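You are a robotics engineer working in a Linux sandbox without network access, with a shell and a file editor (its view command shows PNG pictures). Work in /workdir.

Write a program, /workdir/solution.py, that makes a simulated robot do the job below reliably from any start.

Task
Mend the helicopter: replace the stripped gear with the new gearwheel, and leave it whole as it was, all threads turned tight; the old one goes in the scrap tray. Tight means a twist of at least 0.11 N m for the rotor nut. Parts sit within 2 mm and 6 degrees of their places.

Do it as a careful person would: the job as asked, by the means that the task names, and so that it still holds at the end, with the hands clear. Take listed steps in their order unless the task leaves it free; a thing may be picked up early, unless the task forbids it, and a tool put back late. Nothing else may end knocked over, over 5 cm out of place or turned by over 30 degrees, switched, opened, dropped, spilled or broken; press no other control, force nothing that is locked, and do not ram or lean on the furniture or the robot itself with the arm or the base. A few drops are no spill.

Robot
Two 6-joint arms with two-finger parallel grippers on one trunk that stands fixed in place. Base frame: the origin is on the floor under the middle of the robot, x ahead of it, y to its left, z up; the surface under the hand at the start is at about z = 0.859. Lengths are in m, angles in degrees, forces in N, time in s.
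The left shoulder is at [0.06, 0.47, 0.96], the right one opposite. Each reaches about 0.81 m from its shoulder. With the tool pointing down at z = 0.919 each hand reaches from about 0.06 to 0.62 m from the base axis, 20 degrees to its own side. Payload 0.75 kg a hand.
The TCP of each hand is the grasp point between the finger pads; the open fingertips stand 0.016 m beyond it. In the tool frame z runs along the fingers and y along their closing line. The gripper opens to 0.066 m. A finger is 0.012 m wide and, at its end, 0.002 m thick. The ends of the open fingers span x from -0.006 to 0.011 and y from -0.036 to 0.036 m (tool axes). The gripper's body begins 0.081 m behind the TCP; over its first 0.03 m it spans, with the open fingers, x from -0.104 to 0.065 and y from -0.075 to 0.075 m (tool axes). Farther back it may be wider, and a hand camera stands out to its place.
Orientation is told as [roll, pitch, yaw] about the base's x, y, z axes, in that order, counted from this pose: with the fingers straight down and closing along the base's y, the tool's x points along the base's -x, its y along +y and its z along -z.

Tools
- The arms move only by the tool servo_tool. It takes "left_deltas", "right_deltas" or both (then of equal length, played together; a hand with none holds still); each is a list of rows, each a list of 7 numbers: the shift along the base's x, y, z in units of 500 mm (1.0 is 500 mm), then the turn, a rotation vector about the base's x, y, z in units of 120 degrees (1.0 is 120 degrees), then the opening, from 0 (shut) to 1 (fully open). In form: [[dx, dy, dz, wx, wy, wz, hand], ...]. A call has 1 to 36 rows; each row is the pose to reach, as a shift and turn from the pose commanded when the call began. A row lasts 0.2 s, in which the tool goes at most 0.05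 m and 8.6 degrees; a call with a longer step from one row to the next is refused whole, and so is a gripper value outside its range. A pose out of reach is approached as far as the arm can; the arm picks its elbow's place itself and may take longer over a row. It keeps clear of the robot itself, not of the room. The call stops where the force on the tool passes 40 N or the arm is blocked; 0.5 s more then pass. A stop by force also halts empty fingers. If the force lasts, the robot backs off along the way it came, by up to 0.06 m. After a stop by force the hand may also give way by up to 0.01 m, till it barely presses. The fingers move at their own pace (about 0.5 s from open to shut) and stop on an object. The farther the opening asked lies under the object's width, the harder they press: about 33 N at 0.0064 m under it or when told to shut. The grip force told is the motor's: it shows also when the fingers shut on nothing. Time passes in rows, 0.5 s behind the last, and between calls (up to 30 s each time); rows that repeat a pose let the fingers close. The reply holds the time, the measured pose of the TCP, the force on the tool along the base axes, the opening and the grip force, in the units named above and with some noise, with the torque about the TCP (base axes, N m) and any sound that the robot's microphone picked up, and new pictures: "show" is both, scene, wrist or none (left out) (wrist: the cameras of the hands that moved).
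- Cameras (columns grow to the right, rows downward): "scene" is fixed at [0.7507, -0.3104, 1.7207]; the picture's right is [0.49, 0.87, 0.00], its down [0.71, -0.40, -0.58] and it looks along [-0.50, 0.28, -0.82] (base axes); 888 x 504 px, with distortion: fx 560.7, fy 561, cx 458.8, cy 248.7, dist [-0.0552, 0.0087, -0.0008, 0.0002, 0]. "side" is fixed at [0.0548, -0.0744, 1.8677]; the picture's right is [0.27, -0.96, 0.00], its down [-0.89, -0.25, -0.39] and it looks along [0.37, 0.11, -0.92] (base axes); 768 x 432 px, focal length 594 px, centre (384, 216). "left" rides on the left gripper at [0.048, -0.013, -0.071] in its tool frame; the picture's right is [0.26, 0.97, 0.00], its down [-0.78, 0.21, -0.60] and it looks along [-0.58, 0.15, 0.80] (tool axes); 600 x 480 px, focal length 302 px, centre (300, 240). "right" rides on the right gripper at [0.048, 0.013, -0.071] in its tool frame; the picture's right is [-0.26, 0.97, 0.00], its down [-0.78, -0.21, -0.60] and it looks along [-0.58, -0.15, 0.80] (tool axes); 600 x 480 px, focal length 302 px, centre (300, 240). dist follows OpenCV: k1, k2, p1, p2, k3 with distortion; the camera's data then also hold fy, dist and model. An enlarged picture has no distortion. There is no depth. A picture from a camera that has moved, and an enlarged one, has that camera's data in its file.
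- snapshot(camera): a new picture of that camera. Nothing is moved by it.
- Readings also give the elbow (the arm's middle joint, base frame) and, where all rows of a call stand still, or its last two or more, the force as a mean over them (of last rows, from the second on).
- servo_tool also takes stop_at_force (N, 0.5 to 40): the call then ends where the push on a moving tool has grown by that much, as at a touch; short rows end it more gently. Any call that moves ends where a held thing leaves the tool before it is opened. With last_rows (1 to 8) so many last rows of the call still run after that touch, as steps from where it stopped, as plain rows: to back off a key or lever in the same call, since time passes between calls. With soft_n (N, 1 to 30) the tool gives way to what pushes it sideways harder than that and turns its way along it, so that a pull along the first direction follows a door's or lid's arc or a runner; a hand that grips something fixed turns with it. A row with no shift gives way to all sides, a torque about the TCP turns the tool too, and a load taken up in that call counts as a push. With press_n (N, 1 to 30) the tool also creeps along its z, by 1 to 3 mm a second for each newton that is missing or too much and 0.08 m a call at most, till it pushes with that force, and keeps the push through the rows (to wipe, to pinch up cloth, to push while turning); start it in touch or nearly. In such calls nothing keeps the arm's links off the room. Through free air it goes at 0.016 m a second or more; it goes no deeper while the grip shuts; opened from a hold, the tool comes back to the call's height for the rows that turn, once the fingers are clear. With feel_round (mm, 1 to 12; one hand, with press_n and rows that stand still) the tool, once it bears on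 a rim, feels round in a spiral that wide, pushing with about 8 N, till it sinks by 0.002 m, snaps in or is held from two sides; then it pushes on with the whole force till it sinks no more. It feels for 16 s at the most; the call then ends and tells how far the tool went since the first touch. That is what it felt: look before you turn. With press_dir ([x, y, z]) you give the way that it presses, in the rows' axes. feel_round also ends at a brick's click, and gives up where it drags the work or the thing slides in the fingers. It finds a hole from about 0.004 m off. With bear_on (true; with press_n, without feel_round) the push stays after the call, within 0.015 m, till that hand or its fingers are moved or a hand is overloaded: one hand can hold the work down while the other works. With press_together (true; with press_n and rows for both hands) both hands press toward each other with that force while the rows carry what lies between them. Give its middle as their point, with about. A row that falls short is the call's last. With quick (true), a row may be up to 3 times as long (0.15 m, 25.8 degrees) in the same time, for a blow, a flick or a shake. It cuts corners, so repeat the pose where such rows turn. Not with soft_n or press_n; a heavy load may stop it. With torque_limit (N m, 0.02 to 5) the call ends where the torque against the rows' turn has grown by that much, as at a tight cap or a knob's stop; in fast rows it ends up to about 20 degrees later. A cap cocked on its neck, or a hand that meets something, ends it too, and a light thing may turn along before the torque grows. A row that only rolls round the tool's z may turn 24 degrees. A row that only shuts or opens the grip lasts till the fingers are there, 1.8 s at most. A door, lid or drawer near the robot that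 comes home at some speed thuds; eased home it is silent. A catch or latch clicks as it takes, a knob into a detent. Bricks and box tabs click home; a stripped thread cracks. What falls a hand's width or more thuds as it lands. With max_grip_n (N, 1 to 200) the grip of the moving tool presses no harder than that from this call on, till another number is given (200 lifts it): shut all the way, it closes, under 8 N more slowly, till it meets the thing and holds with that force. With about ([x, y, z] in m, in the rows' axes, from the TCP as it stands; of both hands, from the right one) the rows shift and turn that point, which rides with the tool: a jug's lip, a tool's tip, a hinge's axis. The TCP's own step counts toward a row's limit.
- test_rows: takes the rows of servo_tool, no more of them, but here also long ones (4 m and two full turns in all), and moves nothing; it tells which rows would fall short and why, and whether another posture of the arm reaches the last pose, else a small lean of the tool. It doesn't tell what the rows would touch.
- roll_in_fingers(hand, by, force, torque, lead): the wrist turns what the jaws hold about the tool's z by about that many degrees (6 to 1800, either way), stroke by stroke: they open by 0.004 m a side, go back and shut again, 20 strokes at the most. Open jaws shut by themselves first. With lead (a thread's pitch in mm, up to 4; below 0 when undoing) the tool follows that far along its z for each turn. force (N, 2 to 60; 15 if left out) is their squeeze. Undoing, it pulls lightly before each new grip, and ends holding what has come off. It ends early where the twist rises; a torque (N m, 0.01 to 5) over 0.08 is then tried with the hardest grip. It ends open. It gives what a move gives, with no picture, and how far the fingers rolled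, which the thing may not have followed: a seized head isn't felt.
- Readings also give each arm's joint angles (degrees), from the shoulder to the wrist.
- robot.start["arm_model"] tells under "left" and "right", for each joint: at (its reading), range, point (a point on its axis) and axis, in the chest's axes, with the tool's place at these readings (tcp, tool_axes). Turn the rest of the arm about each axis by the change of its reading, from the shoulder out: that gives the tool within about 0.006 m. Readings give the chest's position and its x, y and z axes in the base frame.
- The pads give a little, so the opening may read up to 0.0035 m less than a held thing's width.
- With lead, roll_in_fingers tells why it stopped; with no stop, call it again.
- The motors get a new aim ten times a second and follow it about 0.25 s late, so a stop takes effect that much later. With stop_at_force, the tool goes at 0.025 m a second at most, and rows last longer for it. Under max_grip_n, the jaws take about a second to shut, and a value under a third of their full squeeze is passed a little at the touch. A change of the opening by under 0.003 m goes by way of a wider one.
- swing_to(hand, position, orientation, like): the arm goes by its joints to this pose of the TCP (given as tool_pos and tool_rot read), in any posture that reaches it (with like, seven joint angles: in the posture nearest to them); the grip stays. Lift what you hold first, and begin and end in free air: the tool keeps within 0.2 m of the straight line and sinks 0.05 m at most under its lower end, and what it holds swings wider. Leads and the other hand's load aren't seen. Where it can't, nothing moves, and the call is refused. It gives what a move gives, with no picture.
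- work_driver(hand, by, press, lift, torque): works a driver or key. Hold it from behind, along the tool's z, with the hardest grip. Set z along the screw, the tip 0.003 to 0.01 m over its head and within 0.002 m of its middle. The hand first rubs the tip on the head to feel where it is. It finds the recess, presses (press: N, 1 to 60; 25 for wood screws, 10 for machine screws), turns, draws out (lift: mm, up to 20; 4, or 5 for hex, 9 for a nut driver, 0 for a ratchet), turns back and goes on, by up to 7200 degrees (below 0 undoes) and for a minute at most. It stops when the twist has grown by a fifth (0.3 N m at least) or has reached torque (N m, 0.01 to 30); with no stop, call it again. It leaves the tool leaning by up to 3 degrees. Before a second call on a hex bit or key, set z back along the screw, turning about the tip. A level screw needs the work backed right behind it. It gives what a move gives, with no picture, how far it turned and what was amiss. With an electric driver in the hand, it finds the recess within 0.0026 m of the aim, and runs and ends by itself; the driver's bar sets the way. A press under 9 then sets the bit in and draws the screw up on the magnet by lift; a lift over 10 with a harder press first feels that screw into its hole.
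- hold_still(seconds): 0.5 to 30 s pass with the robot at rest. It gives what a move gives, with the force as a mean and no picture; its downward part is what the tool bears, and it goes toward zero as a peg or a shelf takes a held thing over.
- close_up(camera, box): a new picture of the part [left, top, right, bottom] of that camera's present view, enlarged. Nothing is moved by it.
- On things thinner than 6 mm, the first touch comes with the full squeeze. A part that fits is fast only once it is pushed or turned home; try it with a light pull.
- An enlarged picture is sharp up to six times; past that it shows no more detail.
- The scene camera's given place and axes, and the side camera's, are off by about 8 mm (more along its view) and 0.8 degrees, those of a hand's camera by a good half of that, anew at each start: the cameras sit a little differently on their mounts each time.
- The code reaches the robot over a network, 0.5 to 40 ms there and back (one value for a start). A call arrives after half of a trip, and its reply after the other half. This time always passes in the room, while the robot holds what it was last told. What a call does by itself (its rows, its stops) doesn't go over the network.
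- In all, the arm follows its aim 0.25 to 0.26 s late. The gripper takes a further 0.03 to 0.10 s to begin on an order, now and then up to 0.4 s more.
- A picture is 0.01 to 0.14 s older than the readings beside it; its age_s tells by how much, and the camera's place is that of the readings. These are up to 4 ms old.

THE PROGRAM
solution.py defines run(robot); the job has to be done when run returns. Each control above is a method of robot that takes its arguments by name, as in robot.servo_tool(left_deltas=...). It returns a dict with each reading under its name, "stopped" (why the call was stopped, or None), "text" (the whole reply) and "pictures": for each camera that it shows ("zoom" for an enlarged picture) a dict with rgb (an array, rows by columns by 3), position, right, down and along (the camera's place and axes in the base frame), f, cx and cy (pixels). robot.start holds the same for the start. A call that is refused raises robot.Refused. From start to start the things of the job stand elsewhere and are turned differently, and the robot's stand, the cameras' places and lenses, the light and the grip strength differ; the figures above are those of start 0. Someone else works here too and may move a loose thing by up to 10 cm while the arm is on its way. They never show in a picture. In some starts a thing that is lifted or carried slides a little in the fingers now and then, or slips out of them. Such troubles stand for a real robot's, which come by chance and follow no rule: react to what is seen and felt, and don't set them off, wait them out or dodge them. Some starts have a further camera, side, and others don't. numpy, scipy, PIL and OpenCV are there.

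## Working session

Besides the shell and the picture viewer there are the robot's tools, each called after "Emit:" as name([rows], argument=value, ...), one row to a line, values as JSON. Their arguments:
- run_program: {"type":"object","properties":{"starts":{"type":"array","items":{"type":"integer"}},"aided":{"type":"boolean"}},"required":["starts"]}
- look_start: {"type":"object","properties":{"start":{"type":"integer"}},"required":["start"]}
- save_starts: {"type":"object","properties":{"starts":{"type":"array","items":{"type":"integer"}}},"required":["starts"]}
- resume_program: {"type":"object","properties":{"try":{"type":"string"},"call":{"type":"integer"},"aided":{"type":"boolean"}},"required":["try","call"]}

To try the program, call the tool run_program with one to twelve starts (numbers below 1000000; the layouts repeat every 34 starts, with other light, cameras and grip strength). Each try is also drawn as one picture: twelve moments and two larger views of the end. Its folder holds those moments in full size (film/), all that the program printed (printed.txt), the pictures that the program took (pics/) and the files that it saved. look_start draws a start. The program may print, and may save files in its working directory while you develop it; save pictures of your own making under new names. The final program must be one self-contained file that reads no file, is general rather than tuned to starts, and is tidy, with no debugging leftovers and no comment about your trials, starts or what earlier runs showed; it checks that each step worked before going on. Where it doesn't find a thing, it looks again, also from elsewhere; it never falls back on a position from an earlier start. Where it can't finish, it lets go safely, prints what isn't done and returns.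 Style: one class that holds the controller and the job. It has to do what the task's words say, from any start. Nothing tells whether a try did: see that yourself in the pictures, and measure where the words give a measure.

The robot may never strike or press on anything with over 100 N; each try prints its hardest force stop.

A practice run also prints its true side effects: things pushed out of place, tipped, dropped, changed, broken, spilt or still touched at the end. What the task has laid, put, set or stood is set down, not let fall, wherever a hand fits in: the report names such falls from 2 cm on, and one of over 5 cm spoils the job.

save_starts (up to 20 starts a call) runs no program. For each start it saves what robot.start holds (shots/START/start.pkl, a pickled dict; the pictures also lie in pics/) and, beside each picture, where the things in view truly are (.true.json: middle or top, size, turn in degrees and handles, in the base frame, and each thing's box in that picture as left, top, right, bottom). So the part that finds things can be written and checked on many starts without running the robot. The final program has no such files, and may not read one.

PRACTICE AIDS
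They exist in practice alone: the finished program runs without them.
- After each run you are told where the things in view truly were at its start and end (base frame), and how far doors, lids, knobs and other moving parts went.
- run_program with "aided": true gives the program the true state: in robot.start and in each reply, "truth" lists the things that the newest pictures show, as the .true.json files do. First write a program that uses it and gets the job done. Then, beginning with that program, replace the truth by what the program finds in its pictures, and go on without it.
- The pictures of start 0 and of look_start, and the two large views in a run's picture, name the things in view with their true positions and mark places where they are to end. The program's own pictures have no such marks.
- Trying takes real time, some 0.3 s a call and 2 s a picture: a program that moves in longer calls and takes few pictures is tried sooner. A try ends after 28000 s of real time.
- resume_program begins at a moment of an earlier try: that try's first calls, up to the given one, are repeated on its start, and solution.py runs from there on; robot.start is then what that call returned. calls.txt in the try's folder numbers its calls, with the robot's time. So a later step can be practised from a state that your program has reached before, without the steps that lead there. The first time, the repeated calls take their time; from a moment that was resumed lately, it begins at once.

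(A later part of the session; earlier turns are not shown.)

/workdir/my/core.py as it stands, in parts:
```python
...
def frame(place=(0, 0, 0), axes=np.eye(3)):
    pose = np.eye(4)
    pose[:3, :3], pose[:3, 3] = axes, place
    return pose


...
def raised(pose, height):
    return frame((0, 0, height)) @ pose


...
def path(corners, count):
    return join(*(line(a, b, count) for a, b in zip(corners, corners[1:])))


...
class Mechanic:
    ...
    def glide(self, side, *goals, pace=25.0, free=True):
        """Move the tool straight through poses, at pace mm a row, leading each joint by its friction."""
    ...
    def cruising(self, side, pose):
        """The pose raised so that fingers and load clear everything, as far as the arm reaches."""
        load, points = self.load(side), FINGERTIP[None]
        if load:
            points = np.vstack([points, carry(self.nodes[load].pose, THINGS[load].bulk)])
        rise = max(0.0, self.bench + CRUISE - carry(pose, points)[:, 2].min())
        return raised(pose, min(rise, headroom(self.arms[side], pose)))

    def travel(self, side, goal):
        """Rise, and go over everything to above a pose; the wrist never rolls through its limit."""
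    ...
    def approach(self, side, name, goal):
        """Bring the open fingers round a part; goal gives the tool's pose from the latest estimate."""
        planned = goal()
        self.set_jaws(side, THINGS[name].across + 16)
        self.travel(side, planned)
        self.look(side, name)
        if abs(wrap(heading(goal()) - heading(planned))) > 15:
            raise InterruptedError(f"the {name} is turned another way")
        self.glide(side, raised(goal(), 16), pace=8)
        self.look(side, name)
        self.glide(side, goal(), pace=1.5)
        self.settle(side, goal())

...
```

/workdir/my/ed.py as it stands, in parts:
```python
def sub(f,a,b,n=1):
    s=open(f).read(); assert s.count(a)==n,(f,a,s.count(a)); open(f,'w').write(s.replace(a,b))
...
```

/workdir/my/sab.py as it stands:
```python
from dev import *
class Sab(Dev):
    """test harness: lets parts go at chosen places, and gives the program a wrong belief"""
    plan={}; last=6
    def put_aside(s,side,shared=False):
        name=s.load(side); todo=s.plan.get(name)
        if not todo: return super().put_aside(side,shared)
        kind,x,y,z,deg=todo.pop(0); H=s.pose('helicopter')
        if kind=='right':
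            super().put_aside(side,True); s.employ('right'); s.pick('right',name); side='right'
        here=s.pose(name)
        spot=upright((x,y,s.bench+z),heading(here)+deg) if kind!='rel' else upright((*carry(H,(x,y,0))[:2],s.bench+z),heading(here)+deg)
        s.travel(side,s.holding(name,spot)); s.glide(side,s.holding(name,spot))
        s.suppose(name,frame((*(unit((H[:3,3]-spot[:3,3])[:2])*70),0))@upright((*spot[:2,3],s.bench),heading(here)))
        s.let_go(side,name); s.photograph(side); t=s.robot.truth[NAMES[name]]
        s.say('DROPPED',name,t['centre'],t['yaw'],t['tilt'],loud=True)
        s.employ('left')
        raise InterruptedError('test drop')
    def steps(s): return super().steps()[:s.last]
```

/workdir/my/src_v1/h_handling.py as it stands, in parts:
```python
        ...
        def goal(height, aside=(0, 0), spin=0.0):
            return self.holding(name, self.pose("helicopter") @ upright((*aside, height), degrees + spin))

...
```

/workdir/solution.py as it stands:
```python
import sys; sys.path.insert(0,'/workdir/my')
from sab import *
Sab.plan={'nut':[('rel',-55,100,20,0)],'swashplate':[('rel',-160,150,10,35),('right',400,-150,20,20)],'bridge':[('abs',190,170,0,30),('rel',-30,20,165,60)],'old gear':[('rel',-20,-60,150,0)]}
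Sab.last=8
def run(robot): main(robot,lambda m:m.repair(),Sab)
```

```bash
cd /workdir; awk '/DROPPED/{c++} c>=1' runs/025_start23/trace.txt | grep -v -E 'push miss|settle' | cut -c1-175 | head -22;  awk '/DROPPED/{c++} c>=1' runs/025_start2/trace.txt | grep -v -E 'push miss|settle' | cut -c1-175 | head -16; python3 my/dev.py runs/025_start23 3 '[28,29,30,31,32,33]'
```

```text
159 DROPPED nut [0.392, 0.224, 0.874] 150.0 0
159 MISHAP lay_aside nut test drop
162   see#29 nut in None True [0.19, 0.08, 0.8] [402.  231.2 867.2] h -0.0 t 0.0 [0.392, 0.224, 0.874] 150.0 0
164   see#30 nut in None True [0.78] [402.2 231.4 865.5] h -0.0 t 0.0 [0.392, 0.224, 0.874] 150.0 0
164 grip ('left', 'nut') None
164 grip ('left', 'nut') None
164 grip ('left', 'nut', False) None
164 grip ('left', 'nut', True) (0, 30)
167   see#31 nut in None False [0.0, 0.0, 0.21] [402.2 231.4 865.5] h -0.0 t 0.0 [0.392, 0.224, 0.874] 150.0 0
169   see#32 nut in None True [0.81] [402.1 231.2 865.2] h -0.0 t 0.0 [0.392, 0.224, 0.874] 150.0 0
171   see#33 nut in None True [0.77] [402.3 231.1 865.1] h -0.0 t 0.0 [0.392, 0.224, 0.874] 150.0 0
171 MISHAP lay_aside nut the nut was not where it had been
171 grip ('left', 'nut') None
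171 grip ('left', 'nut') None
171 grip ('left', 'nut', False) None
171 grip ('left', 'nut', True) (0, 30)
174   see#34 nut in None False [0.0, 0.0, 0.19] [402.3 231.1 865.1] h -0.0 t 0.0 [0.392, 0.224, 0.874] 150.0 0
176   see#35 nut in None True [0.81] [402.2 231.1 864.9] h -0.0 t 0.0 [0.392, 0.224, 0.874] 150.0 0
178   see#36 nut in None True [0.75] [402.2 231.  864.8] h -0.0 t 0.0 [0.392, 0.224, 0.874] 150.0 0
178 MISHAP lay_aside nut the nut was not where it had been
178 grip ('left', 'nut') None
178 grip ('left', 'nut') None
163 DROPPED nut [0.316, 0.189, 0.874] -62.0 180
163 MISHAP lay_aside nut test drop
166   see#29 nut in None True [0.22, 0.36, 0.79] [310.6 184.4 864.3] h -0.0 t 0.0 [0.316, 0.189, 0.874] -62.0 180
168   see#30 nut in None True [0.69] [311.  184.6 863.8] h -0.0 t 0.0 [0.316, 0.189, 0.874] -62.0 180
168 grip ('left', 'nut') None
168 grip ('left', 'nut') None
168 grip ('left', 'nut', False) None
168 grip ('left', 'nut', True) (320, 30)
171   see#31 nut in None False [0.0, 0.0, 0.18] [311.  184.6 863.8] h -0.0 t 0.0 [0.316, 0.189, 0.874] -62.0 180
173   see#32 nut in None True [0.79] [311.  184.3 862.5] h -0.0 t 0.0 [0.316, 0.189, 0.874] -62.0 180
175   see#33 nut in None True [0.69] [311.1 184.  862.3] h -0.0 t 0.0 [0.316, 0.189, 0.874] -62.0 180
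175 MISHAP lay_aside nut the nut was not where it had been
175 grip ('left', 'nut') None
175 grip ('left', 'nut') None
175 grip ('left', 'nut', False) None
175 grip ('left', 'nut', True) (330, 30)
58
```

View /workdir/my/m.png

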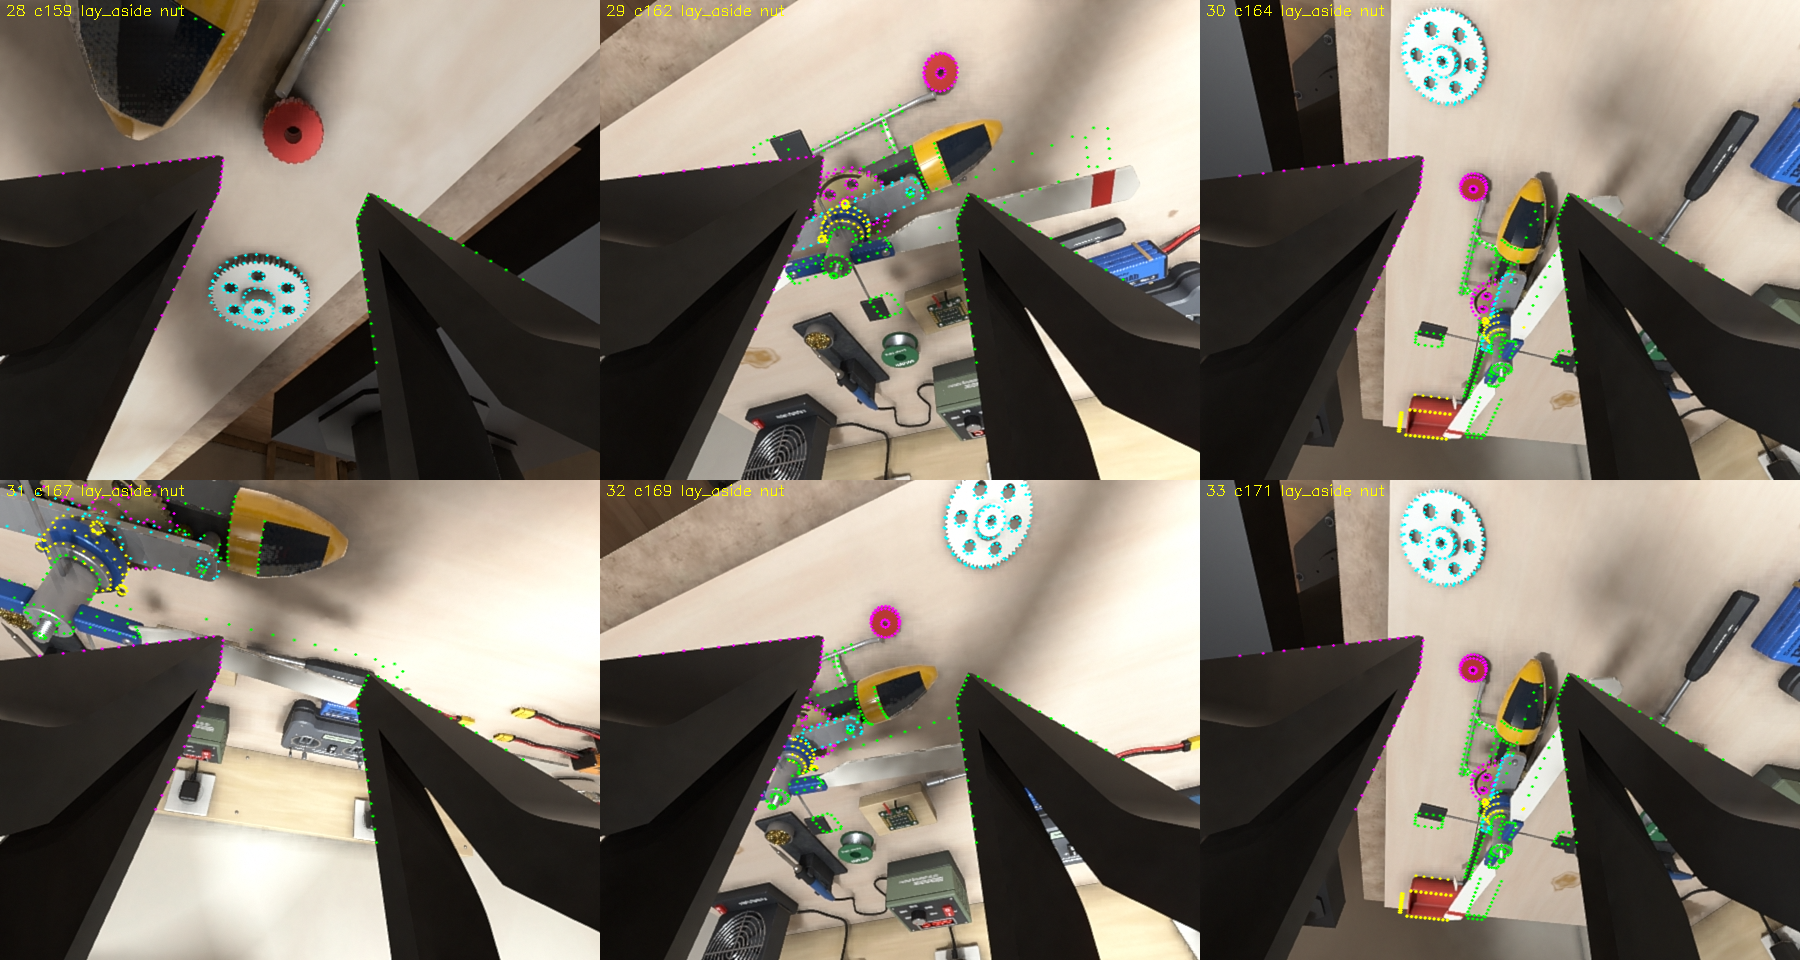

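```bash
cd /workdir; cat > /tmp/e7.py <<'E'
import sys; sys.path.insert(0,'/workdir/my')
from ed import *
e,f,g,h,i=['src/'+n for n in ('e_class.py','f_finding.py','g_moving.py','h_handling.py','i_job.py')]
sub(h,'''        self.travel(side, planned)
''','''        back = planned[:3, 2] * (-180, -180, 0)  # from there a leaning hand's camera has the part in view
        self.travel(side, frame(back) @ planned)
''')
sub(h,'''        self.glide(side, raised(goal(), 16), pace=8)
''','''        self.glide(side, self.cruising(side, goal()), raised(goal(), 16), pace=8)
''')
E
python3 /tmp/e7.py; bash my/build.sh; cp my/core.py solution.py
```

```text
(no output)
```

Emit:
run_program(starts=[200,201])

```text
start 200: the program ran to its end; ended at 1151 s after 645 calls; force stops 0; side effects: none; picture: runs/026_start200/film.png
truly, at the start (base frame, m): gearwheel middle [0.353, 0.303, 0.876], turned -79.0 degrees; bearing bridge middle [0.448, 0.12, 0.945], turned -90.0 degrees; swashplate middle [0.448, 0.12, 0.961], turned -90.0 degrees; rotor head middle [0.448, 0.12, 0.985], turned -90.0 degrees; rotor nut middle [0.448, 0.12, 1.006], turned -90.0 degrees; stripped gear middle [0.448, 0.12, 0.928], turned -90.0 degrees; scrap tray top [0.413, -0.265, 0.872], turned -90.0 degrees; model helicopter middle [0.448, 0.042, 0.938], turned -90.0 degrees; scrap tray middle [0.413, -0.265, 0.881], turned -90.0 degrees; nut driver middle [0.605, 0.27, 0.877], turned 180.0 degrees; speed controller board middle [0.64, 0.14, 0.882], turned -90.0 degrees
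truly, at the end (base frame, m): gearwheel middle [0.436, 0.127, 0.928], turned -94.0 degrees; bearing bridge middle [0.436, 0.128, 0.945], turned -93.0 degrees; swashplate middle [0.436, 0.128, 0.961], turned -94.0 degrees; rotor head middle [0.436, 0.128, 0.985], turned -94.0 degrees; rotor nut middle [0.436, 0.128, 1.006], turned 109.0 degrees; stripped gear middle [0.417, -0.266, 0.88], turned -149.0 degrees; scrap tray top [0.413, -0.265, 0.872], turned -90.0 degrees; white battery plug middle [0.607, 0.56, 0.872], turned 179.0 degrees; white battery minus lead middle [0.609, 0.633, 0.872]; white battery plus lead middle [0.616, 0.633, 0.872]; scrap tray middle [0.413, -0.265, 0.881], turned -90.0 degrees; flight battery middle [0.608, 0.729, 0.883], turned -91.0 degrees
truly, parts that move: pitch stick turns from 0 (shut) to 27 (open) degrees: -0 at the start, -0 to -0 on the way, -0 at the end; roll gimbal turns from 0 (shut) to 25 (open) degrees: 0 at the start, 0 to 0 on the way, 0 at the end; tape measure hook slides from 0 (shut) to 50 (open) mm: -0 at the start, -0 to -0 on the way, -0 at the end; rear left motor turns from 0 (shut) to 360 (open) degrees: -0 at the start, -0 to -0 on the way, -0 at the end; temperature dial turns from 0 (shut) to 240 (open) degrees: 0 at the start, 0 to 0 on the way, 0 at the end; transmitter power switch turns from -12 (shut) to 12 (open) degrees: -12 at the start, -12 to -12 on the way, -12 at the end; yaw gimbal turns from 0 (shut) to 25 (open) degrees: 0 at the start, 0 to 0 on the way, 0 at the end; throttle stick turns from -27 (shut) to 27 (open) degrees: -27 at the start, -27 to -27 on the way, -27 at the end
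The nut is tight at about 0.19 N m.
The helicopter is mended.

start 201: the program ran to its end; ended at 1201 s after 647 calls; force stops 0; side effects: none; picture: runs/026_start201/film.png
truly, at the start (base frame, m): gearwheel middle [0.597, 0.212, 0.876], turned 62.0 degrees; bearing bridge middle [0.498, 0.22, 0.945], turned -90.0 degrees; swashplate middle [0.498, 0.22, 0.961], turned -90.0 degrees; rotor head middle [0.498, 0.22, 0.985], turned -90.0 degrees; rotor nut middle [0.498, 0.22, 1.006], turned -90.0 degrees; stripped gear middle [0.498, 0.22, 0.928], turned -90.0 degrees; scrap tray top [0.463, -0.165, 0.872], turned -90.0 degrees; model helicopter middle [0.498, 0.142, 0.938], turned -90.0 degrees; scrap tray middle [0.463, -0.165, 0.881], turned -90.0 degrees
truly, at the end (base frame, m): gearwheel middle [0.493, 0.226, 0.928], turned 144.0 degrees; bearing bridge middle [0.493, 0.226, 0.945], turned -95.0 degrees; swashplate middle [0.493, 0.226, 0.961], turned -96.0 degrees; rotor head middle [0.493, 0.226, 0.985], turned -96.0 degrees; rotor nut middle [0.493, 0.226, 1.006], turned 103.0 degrees; stripped gear middle [0.464, -0.164, 0.88], turned -90.0 degrees; scrap tray top [0.463, -0.165, 0.872], turned -90.0 degrees
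truly, parts that move: pitch stick turns from 0 (shut) to 27 (open) degrees: -0 at the start, -0 to -0 on the way, -0 at the end; tape measure hook slides from 0 (shut) to 50 (open) mm: -0 at the start, -0 to -0 on the way, -0 at the end; roll gimbal turns from 0 (shut) to 25 (open) degrees: 0 at the start, 0 to 0 on the way, 0 at the end; throttle stick turns from -27 (shut) to 27 (open) degrees: -27 at the start, -27 to -27 on the way, -27 at the end; temperature dial turns from 0 (shut) to 240 (open) degrees: 0 at the start, 0 to 0 on the way, 0 at the end; transmitter power switch turns from -12 (shut) to 12 (open) degrees: -12 at the start, -12 to -12 on the way, -12 at the end; yaw gimbal turns from 0 (shut) to 25 (open) degrees: 0 at the start, 0 to 0 on the way, 0 at the end; soldering station switch turns from -12 (shut) to 12 (open) degrees: -12 at the start, -12 to -12 on the way, -12 at the end
The nut is tight at about 0.21 N m.
The helicopter is mended.
```

```bash
cd /workdir; ls; ls runs | tail -5; wc -l src/*.py solution.py; cmp solution.py my/core.py && echo same
```

```text
my
pics
runs
shots
solution.py
src
start0
024_start9
025_start2
025_start23
026_start200
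026_start201
   158 src/a_geometry.py
    86 src/b_shapes.py
   128 src/c_models.py
    73 src/d_pictures.py
   295 src/e_class.py
   200 src/f_finding.py
   172 src/g_moving.py
   294 src/h_handling.py
   218 src/i_job.py
  1624 solution.py
  3248 total
same
```

```bash
cd /workdir; cat src/i_job.py
```

```text
    # ------------------------------------------------------------ the job

    def calibrate(self, side):
        """Learn the errors of an arm's readings from several views of the helicopter."""
        self.distrust(side)
        for swerve in (0, 10, -10):
            self.travel(side, self.viewpoint(side, "helicopter", swerve))
            if self.sight_fingers(side) > 0.4:
                break
            self.distrust(side)
        self.find("helicopter")
        if not all(self.shows("helicopter", swerve) for swerve in (11, -11, 0)):
            raise InterruptedError("the views of the helicopter disagree")
        self.calibrated.add(side)

    def employ(self, side):
        """Let this hand work while the other rests."""
        if side != self.working:
            self.rest(self.working)
            self.working = side
        if side not in self.calibrated:
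            self.calibrate(side)

    def get_ready(self):
        for side in ("right", "left"):
            self.rest(side)
        view = self.photograph("scene")
        for name in ("helicopter", "new gear", "scrap tray"):
            self.stand(name, np.eye(4), 0, 0)
            if name == "helicopter":
                for part in STACK:
                    self.thread(part, THINGS[part].seat)
            self.stand(name, self.overview(view, name)[0], 15, 3)
        self.calibrate("left")
        self.home, self.bench = self.pose("helicopter")[:2, 3], self.pose("helicopter")[2, 3]
        for view in self.sweep("left"):
            self.chart(view)
        self.find("new gear")

    def undo_nut(self):
        if self.nodes["nut"].parent != "helicopter":
            return
        self.grip_nut(-STROKE / 2)
        while self.nut_turns < 3 * THREAD_TURNS:
            self.stroke(STROKE)
            if self.nut_turns > THREAD_TURNS + 0.3 and self.comes_off():
                return self.set_jaws("left", 0, max_grip_n=LIGHT_GRIP)
            self.regrip_nut(-STROKE / 2)
        raise RuntimeError("the nut does not come off")

    def put_aside(self, side, shared=False):
        name = self.load(side)
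        spot = self.choose_spot(side, name, shared or side == "right")
        self.set_down(side, name, lambda: spot)

    def fetch(self, side, name, shared):
        """Stretch for a part and lay it nearer to this hand or, if shared, to the other."""
        self.employ(side)
        if not self.load(side):
            self.pick(side, name, stretching=True)
        self.put_aside(side, shared)

    def within_grip(self, side, name, stretching=False):
        if self.nodes[name].parent in SIDES:
            return self.load(side) == name
        return bool(self.choose_grip(side, name) or self.choose_grip(side, name, stretching))

    def have(self, side, name):
        """Get a part into a hand; one that has fallen is found, uncovered and fetched as needed."""
        if self.load(side) not in (None, name):
            self.put_aside(side)
        if self.lost(name):
            self.find(name)
        if not self.within_grip(side, name, stretching=True):
            if name == "nut" and self.nodes["rotor head"].parent and not self.within_grip(OTHER[side], name, True):
                self.lay_aside("rotor head")
                return self.have(side, name)
            self.fetch(OTHER[side], name, shared=True)
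        if not self.within_grip(side, name):
            self.fetch(side, name, shared=False)
        self.employ(side)
        if not self.load(side):
            self.pick(side, name)

    def lay_aside(self, name):
        self.have("left", name)
        self.put_aside("left", shared=name == "old gear")

    def scrap_old_gear(self):
        if not any(map(self.load, SIDES)):
            self.employ("right")
            self.find("scrap tray")
        self.have("right", "old gear")
        floor = frame((0, 0, TRAY_FLOOR))
        degrees = self.easiest_turn("right", "old gear", self.pose("scrap tray") @ floor,
                                    self.surroundings("old gear", "scrap tray"))
        self.set_down("right", "old gear", lambda: self.pose("scrap tray") @ floor @ upright(degrees=degrees),
                      "scrap tray")
        if np.abs(carry(inv(self.pose("scrap tray")), self.pose("old gear")[:3, 3])[:2]).max() > 25:
            raise InterruptedError("the old gear is not in the tray")

    def mount(self, name):
        about = THINGS[name]
        self.have("left", name)
        degrees = self.easiest_turn("left", name, raised(self.pose("helicopter"), about.seat), np.zeros((1, 3)))
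        self.slide_on(name, degrees)
        self.bear("left", 0)
        self.thread(name, about.seat, heading(self.on_mast(name)))
        self.loosen(name, spread((0, 0, 1.5), (0, 0, 2)))
        self.let_go("left", name)
        self.look("left", name, closely=True)
        if not self.seated(name):
            raise InterruptedError(f"the {name} does not sit right")

    def seated(self, name):
        about, pose = THINGS[name], self.on_mast(name)
        turned = abs(wrap(heading(pose), about.period)) if about.square else 0
        return self.nodes[name].parent == "helicopter" and abs(pose[2, 3] - about.seat) < 1.5 and turned < 4

    def start_nut(self):
        """Set the nut on the mast and turn it until the thread holds it."""
        for aside in ASIDES:
            if self.nodes["nut"].parent == "helicopter":
                self.grip_nut(STROKE / 2)
            else:
                self.have("left", "nut")
                while self.nodes["rotor head"].parent != "helicopter":  # it came off to uncover the nut
                    self.mount("rotor head")
                    self.have("left", "nut")
                degrees = STROKE / 2 - wrist_roll(self.arms["left"], self.over_mast("nut", THREAD_TOP, 0))
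                self.travel("left", self.over_mast("nut", MAST_TOP + 6, degrees))
                self.line_up("nut", degrees, aside)
                self.sinks_to("nut", THREAD_TOP, degrees, aside)
                self.thread("nut", THREAD_TOP)
            self.stroke(-STROKE)
            if not self.comes_off():
                return
        raise RuntimeError("the nut does not take the thread")

    def tighten_nut(self):
        """Run the nut down, and turn it on until the wrist feels well over the twist that is asked."""
        newtons = 9
        self.grip_nut(STROKE / 2)
        while self.nut_turns > -4 and newtons < 16:
            if self.nut_turns > 1.6 and self.on_mast("nut")[2, 3] > THREAD_FOOT + 1:
                self.stroke(-STROKE)
            else:
                reached = self.creep(newtons)
                if reached is not None and reached > 1.3 * TIGHT:
                    print(f"The nut is tight at about {reached:.2f} N m.")
                    return self.let_go("left", "nut")
                newtons += 3 * (reached is not None)
            self.regrip_nut(STROKE / 2)
        raise RuntimeError("the nut does not get tight")

    def inspect(self):
        self.find("helicopter")
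        for name in STACK[1:]:
            self.loosen(name, spread((0, 0, 0.5), (0, 0, 2)))
        self.look("left", "nut", closely=True)
        for name in ("new gear", *STACK[1:]):
            if not self.seated(name):
                raise RuntimeError(f"the {name} does not sit right")

    def unload(self, side):
        name = self.load(side)
        if name and self.round_mast(name):
            self.sinks_to(name, THREAD_TOP if name == "nut" else THINGS[name].seat, heading(self.on_mast(name)))
            self.release(name)
            self.let_go(side, name)
        elif name:
            self.put_aside(side)

    def withdraw(self):
        """Put down what the hands hold, and take them clear."""
        for side in SIDES:
            for step in (self.unload, self.rest):
                try:
                    self.attempt(step, side)
                except (RuntimeError, self.robot.Refused) as trouble:
                    print(f"The {side} hand is not clear: {trouble}.")

    def attempt(self, step, *arguments):
        """Do a step, and begin it anew after a mishap."""
        for self.mishaps in range(10):
            try:
                self.open_empty_hands()
                return step(*arguments)
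            except InterruptedError as mishap:
                print(f"Trying again: {mishap}.")
        raise RuntimeError("it went wrong again and again")

    def steps(self):
        return [
            ("find the helicopter and the new gear", self.get_ready),
            ("undo the nut", self.undo_nut),
            *((f"lay the {name} aside", self.lay_aside, name) for name in STACK[::-1]),
            ("put the old gear in the scrap tray", self.scrap_old_gear),
            *((f"mount the {name}", self.mount, name) for name in ("new gear", *STACK[1:-1])),
            ("start the nut", self.start_nut),
            ("tighten the nut", self.tighten_nut),
            ("see that all parts sit right", self.inspect)]

    def repair(self):
        steps = self.steps()
        try:
            while steps:
                self.attempt(*steps[0][1:])
                del steps[0]
            print("The helicopter is mended.")
        except (RuntimeError, self.robot.Refused) as trouble:
            print(f"Stopped: {trouble}. Not done: {'; '.join(step[0] for step in steps)}.")
        self.withdraw()


def run(robot):
    Mechanic(robot).repair()
```

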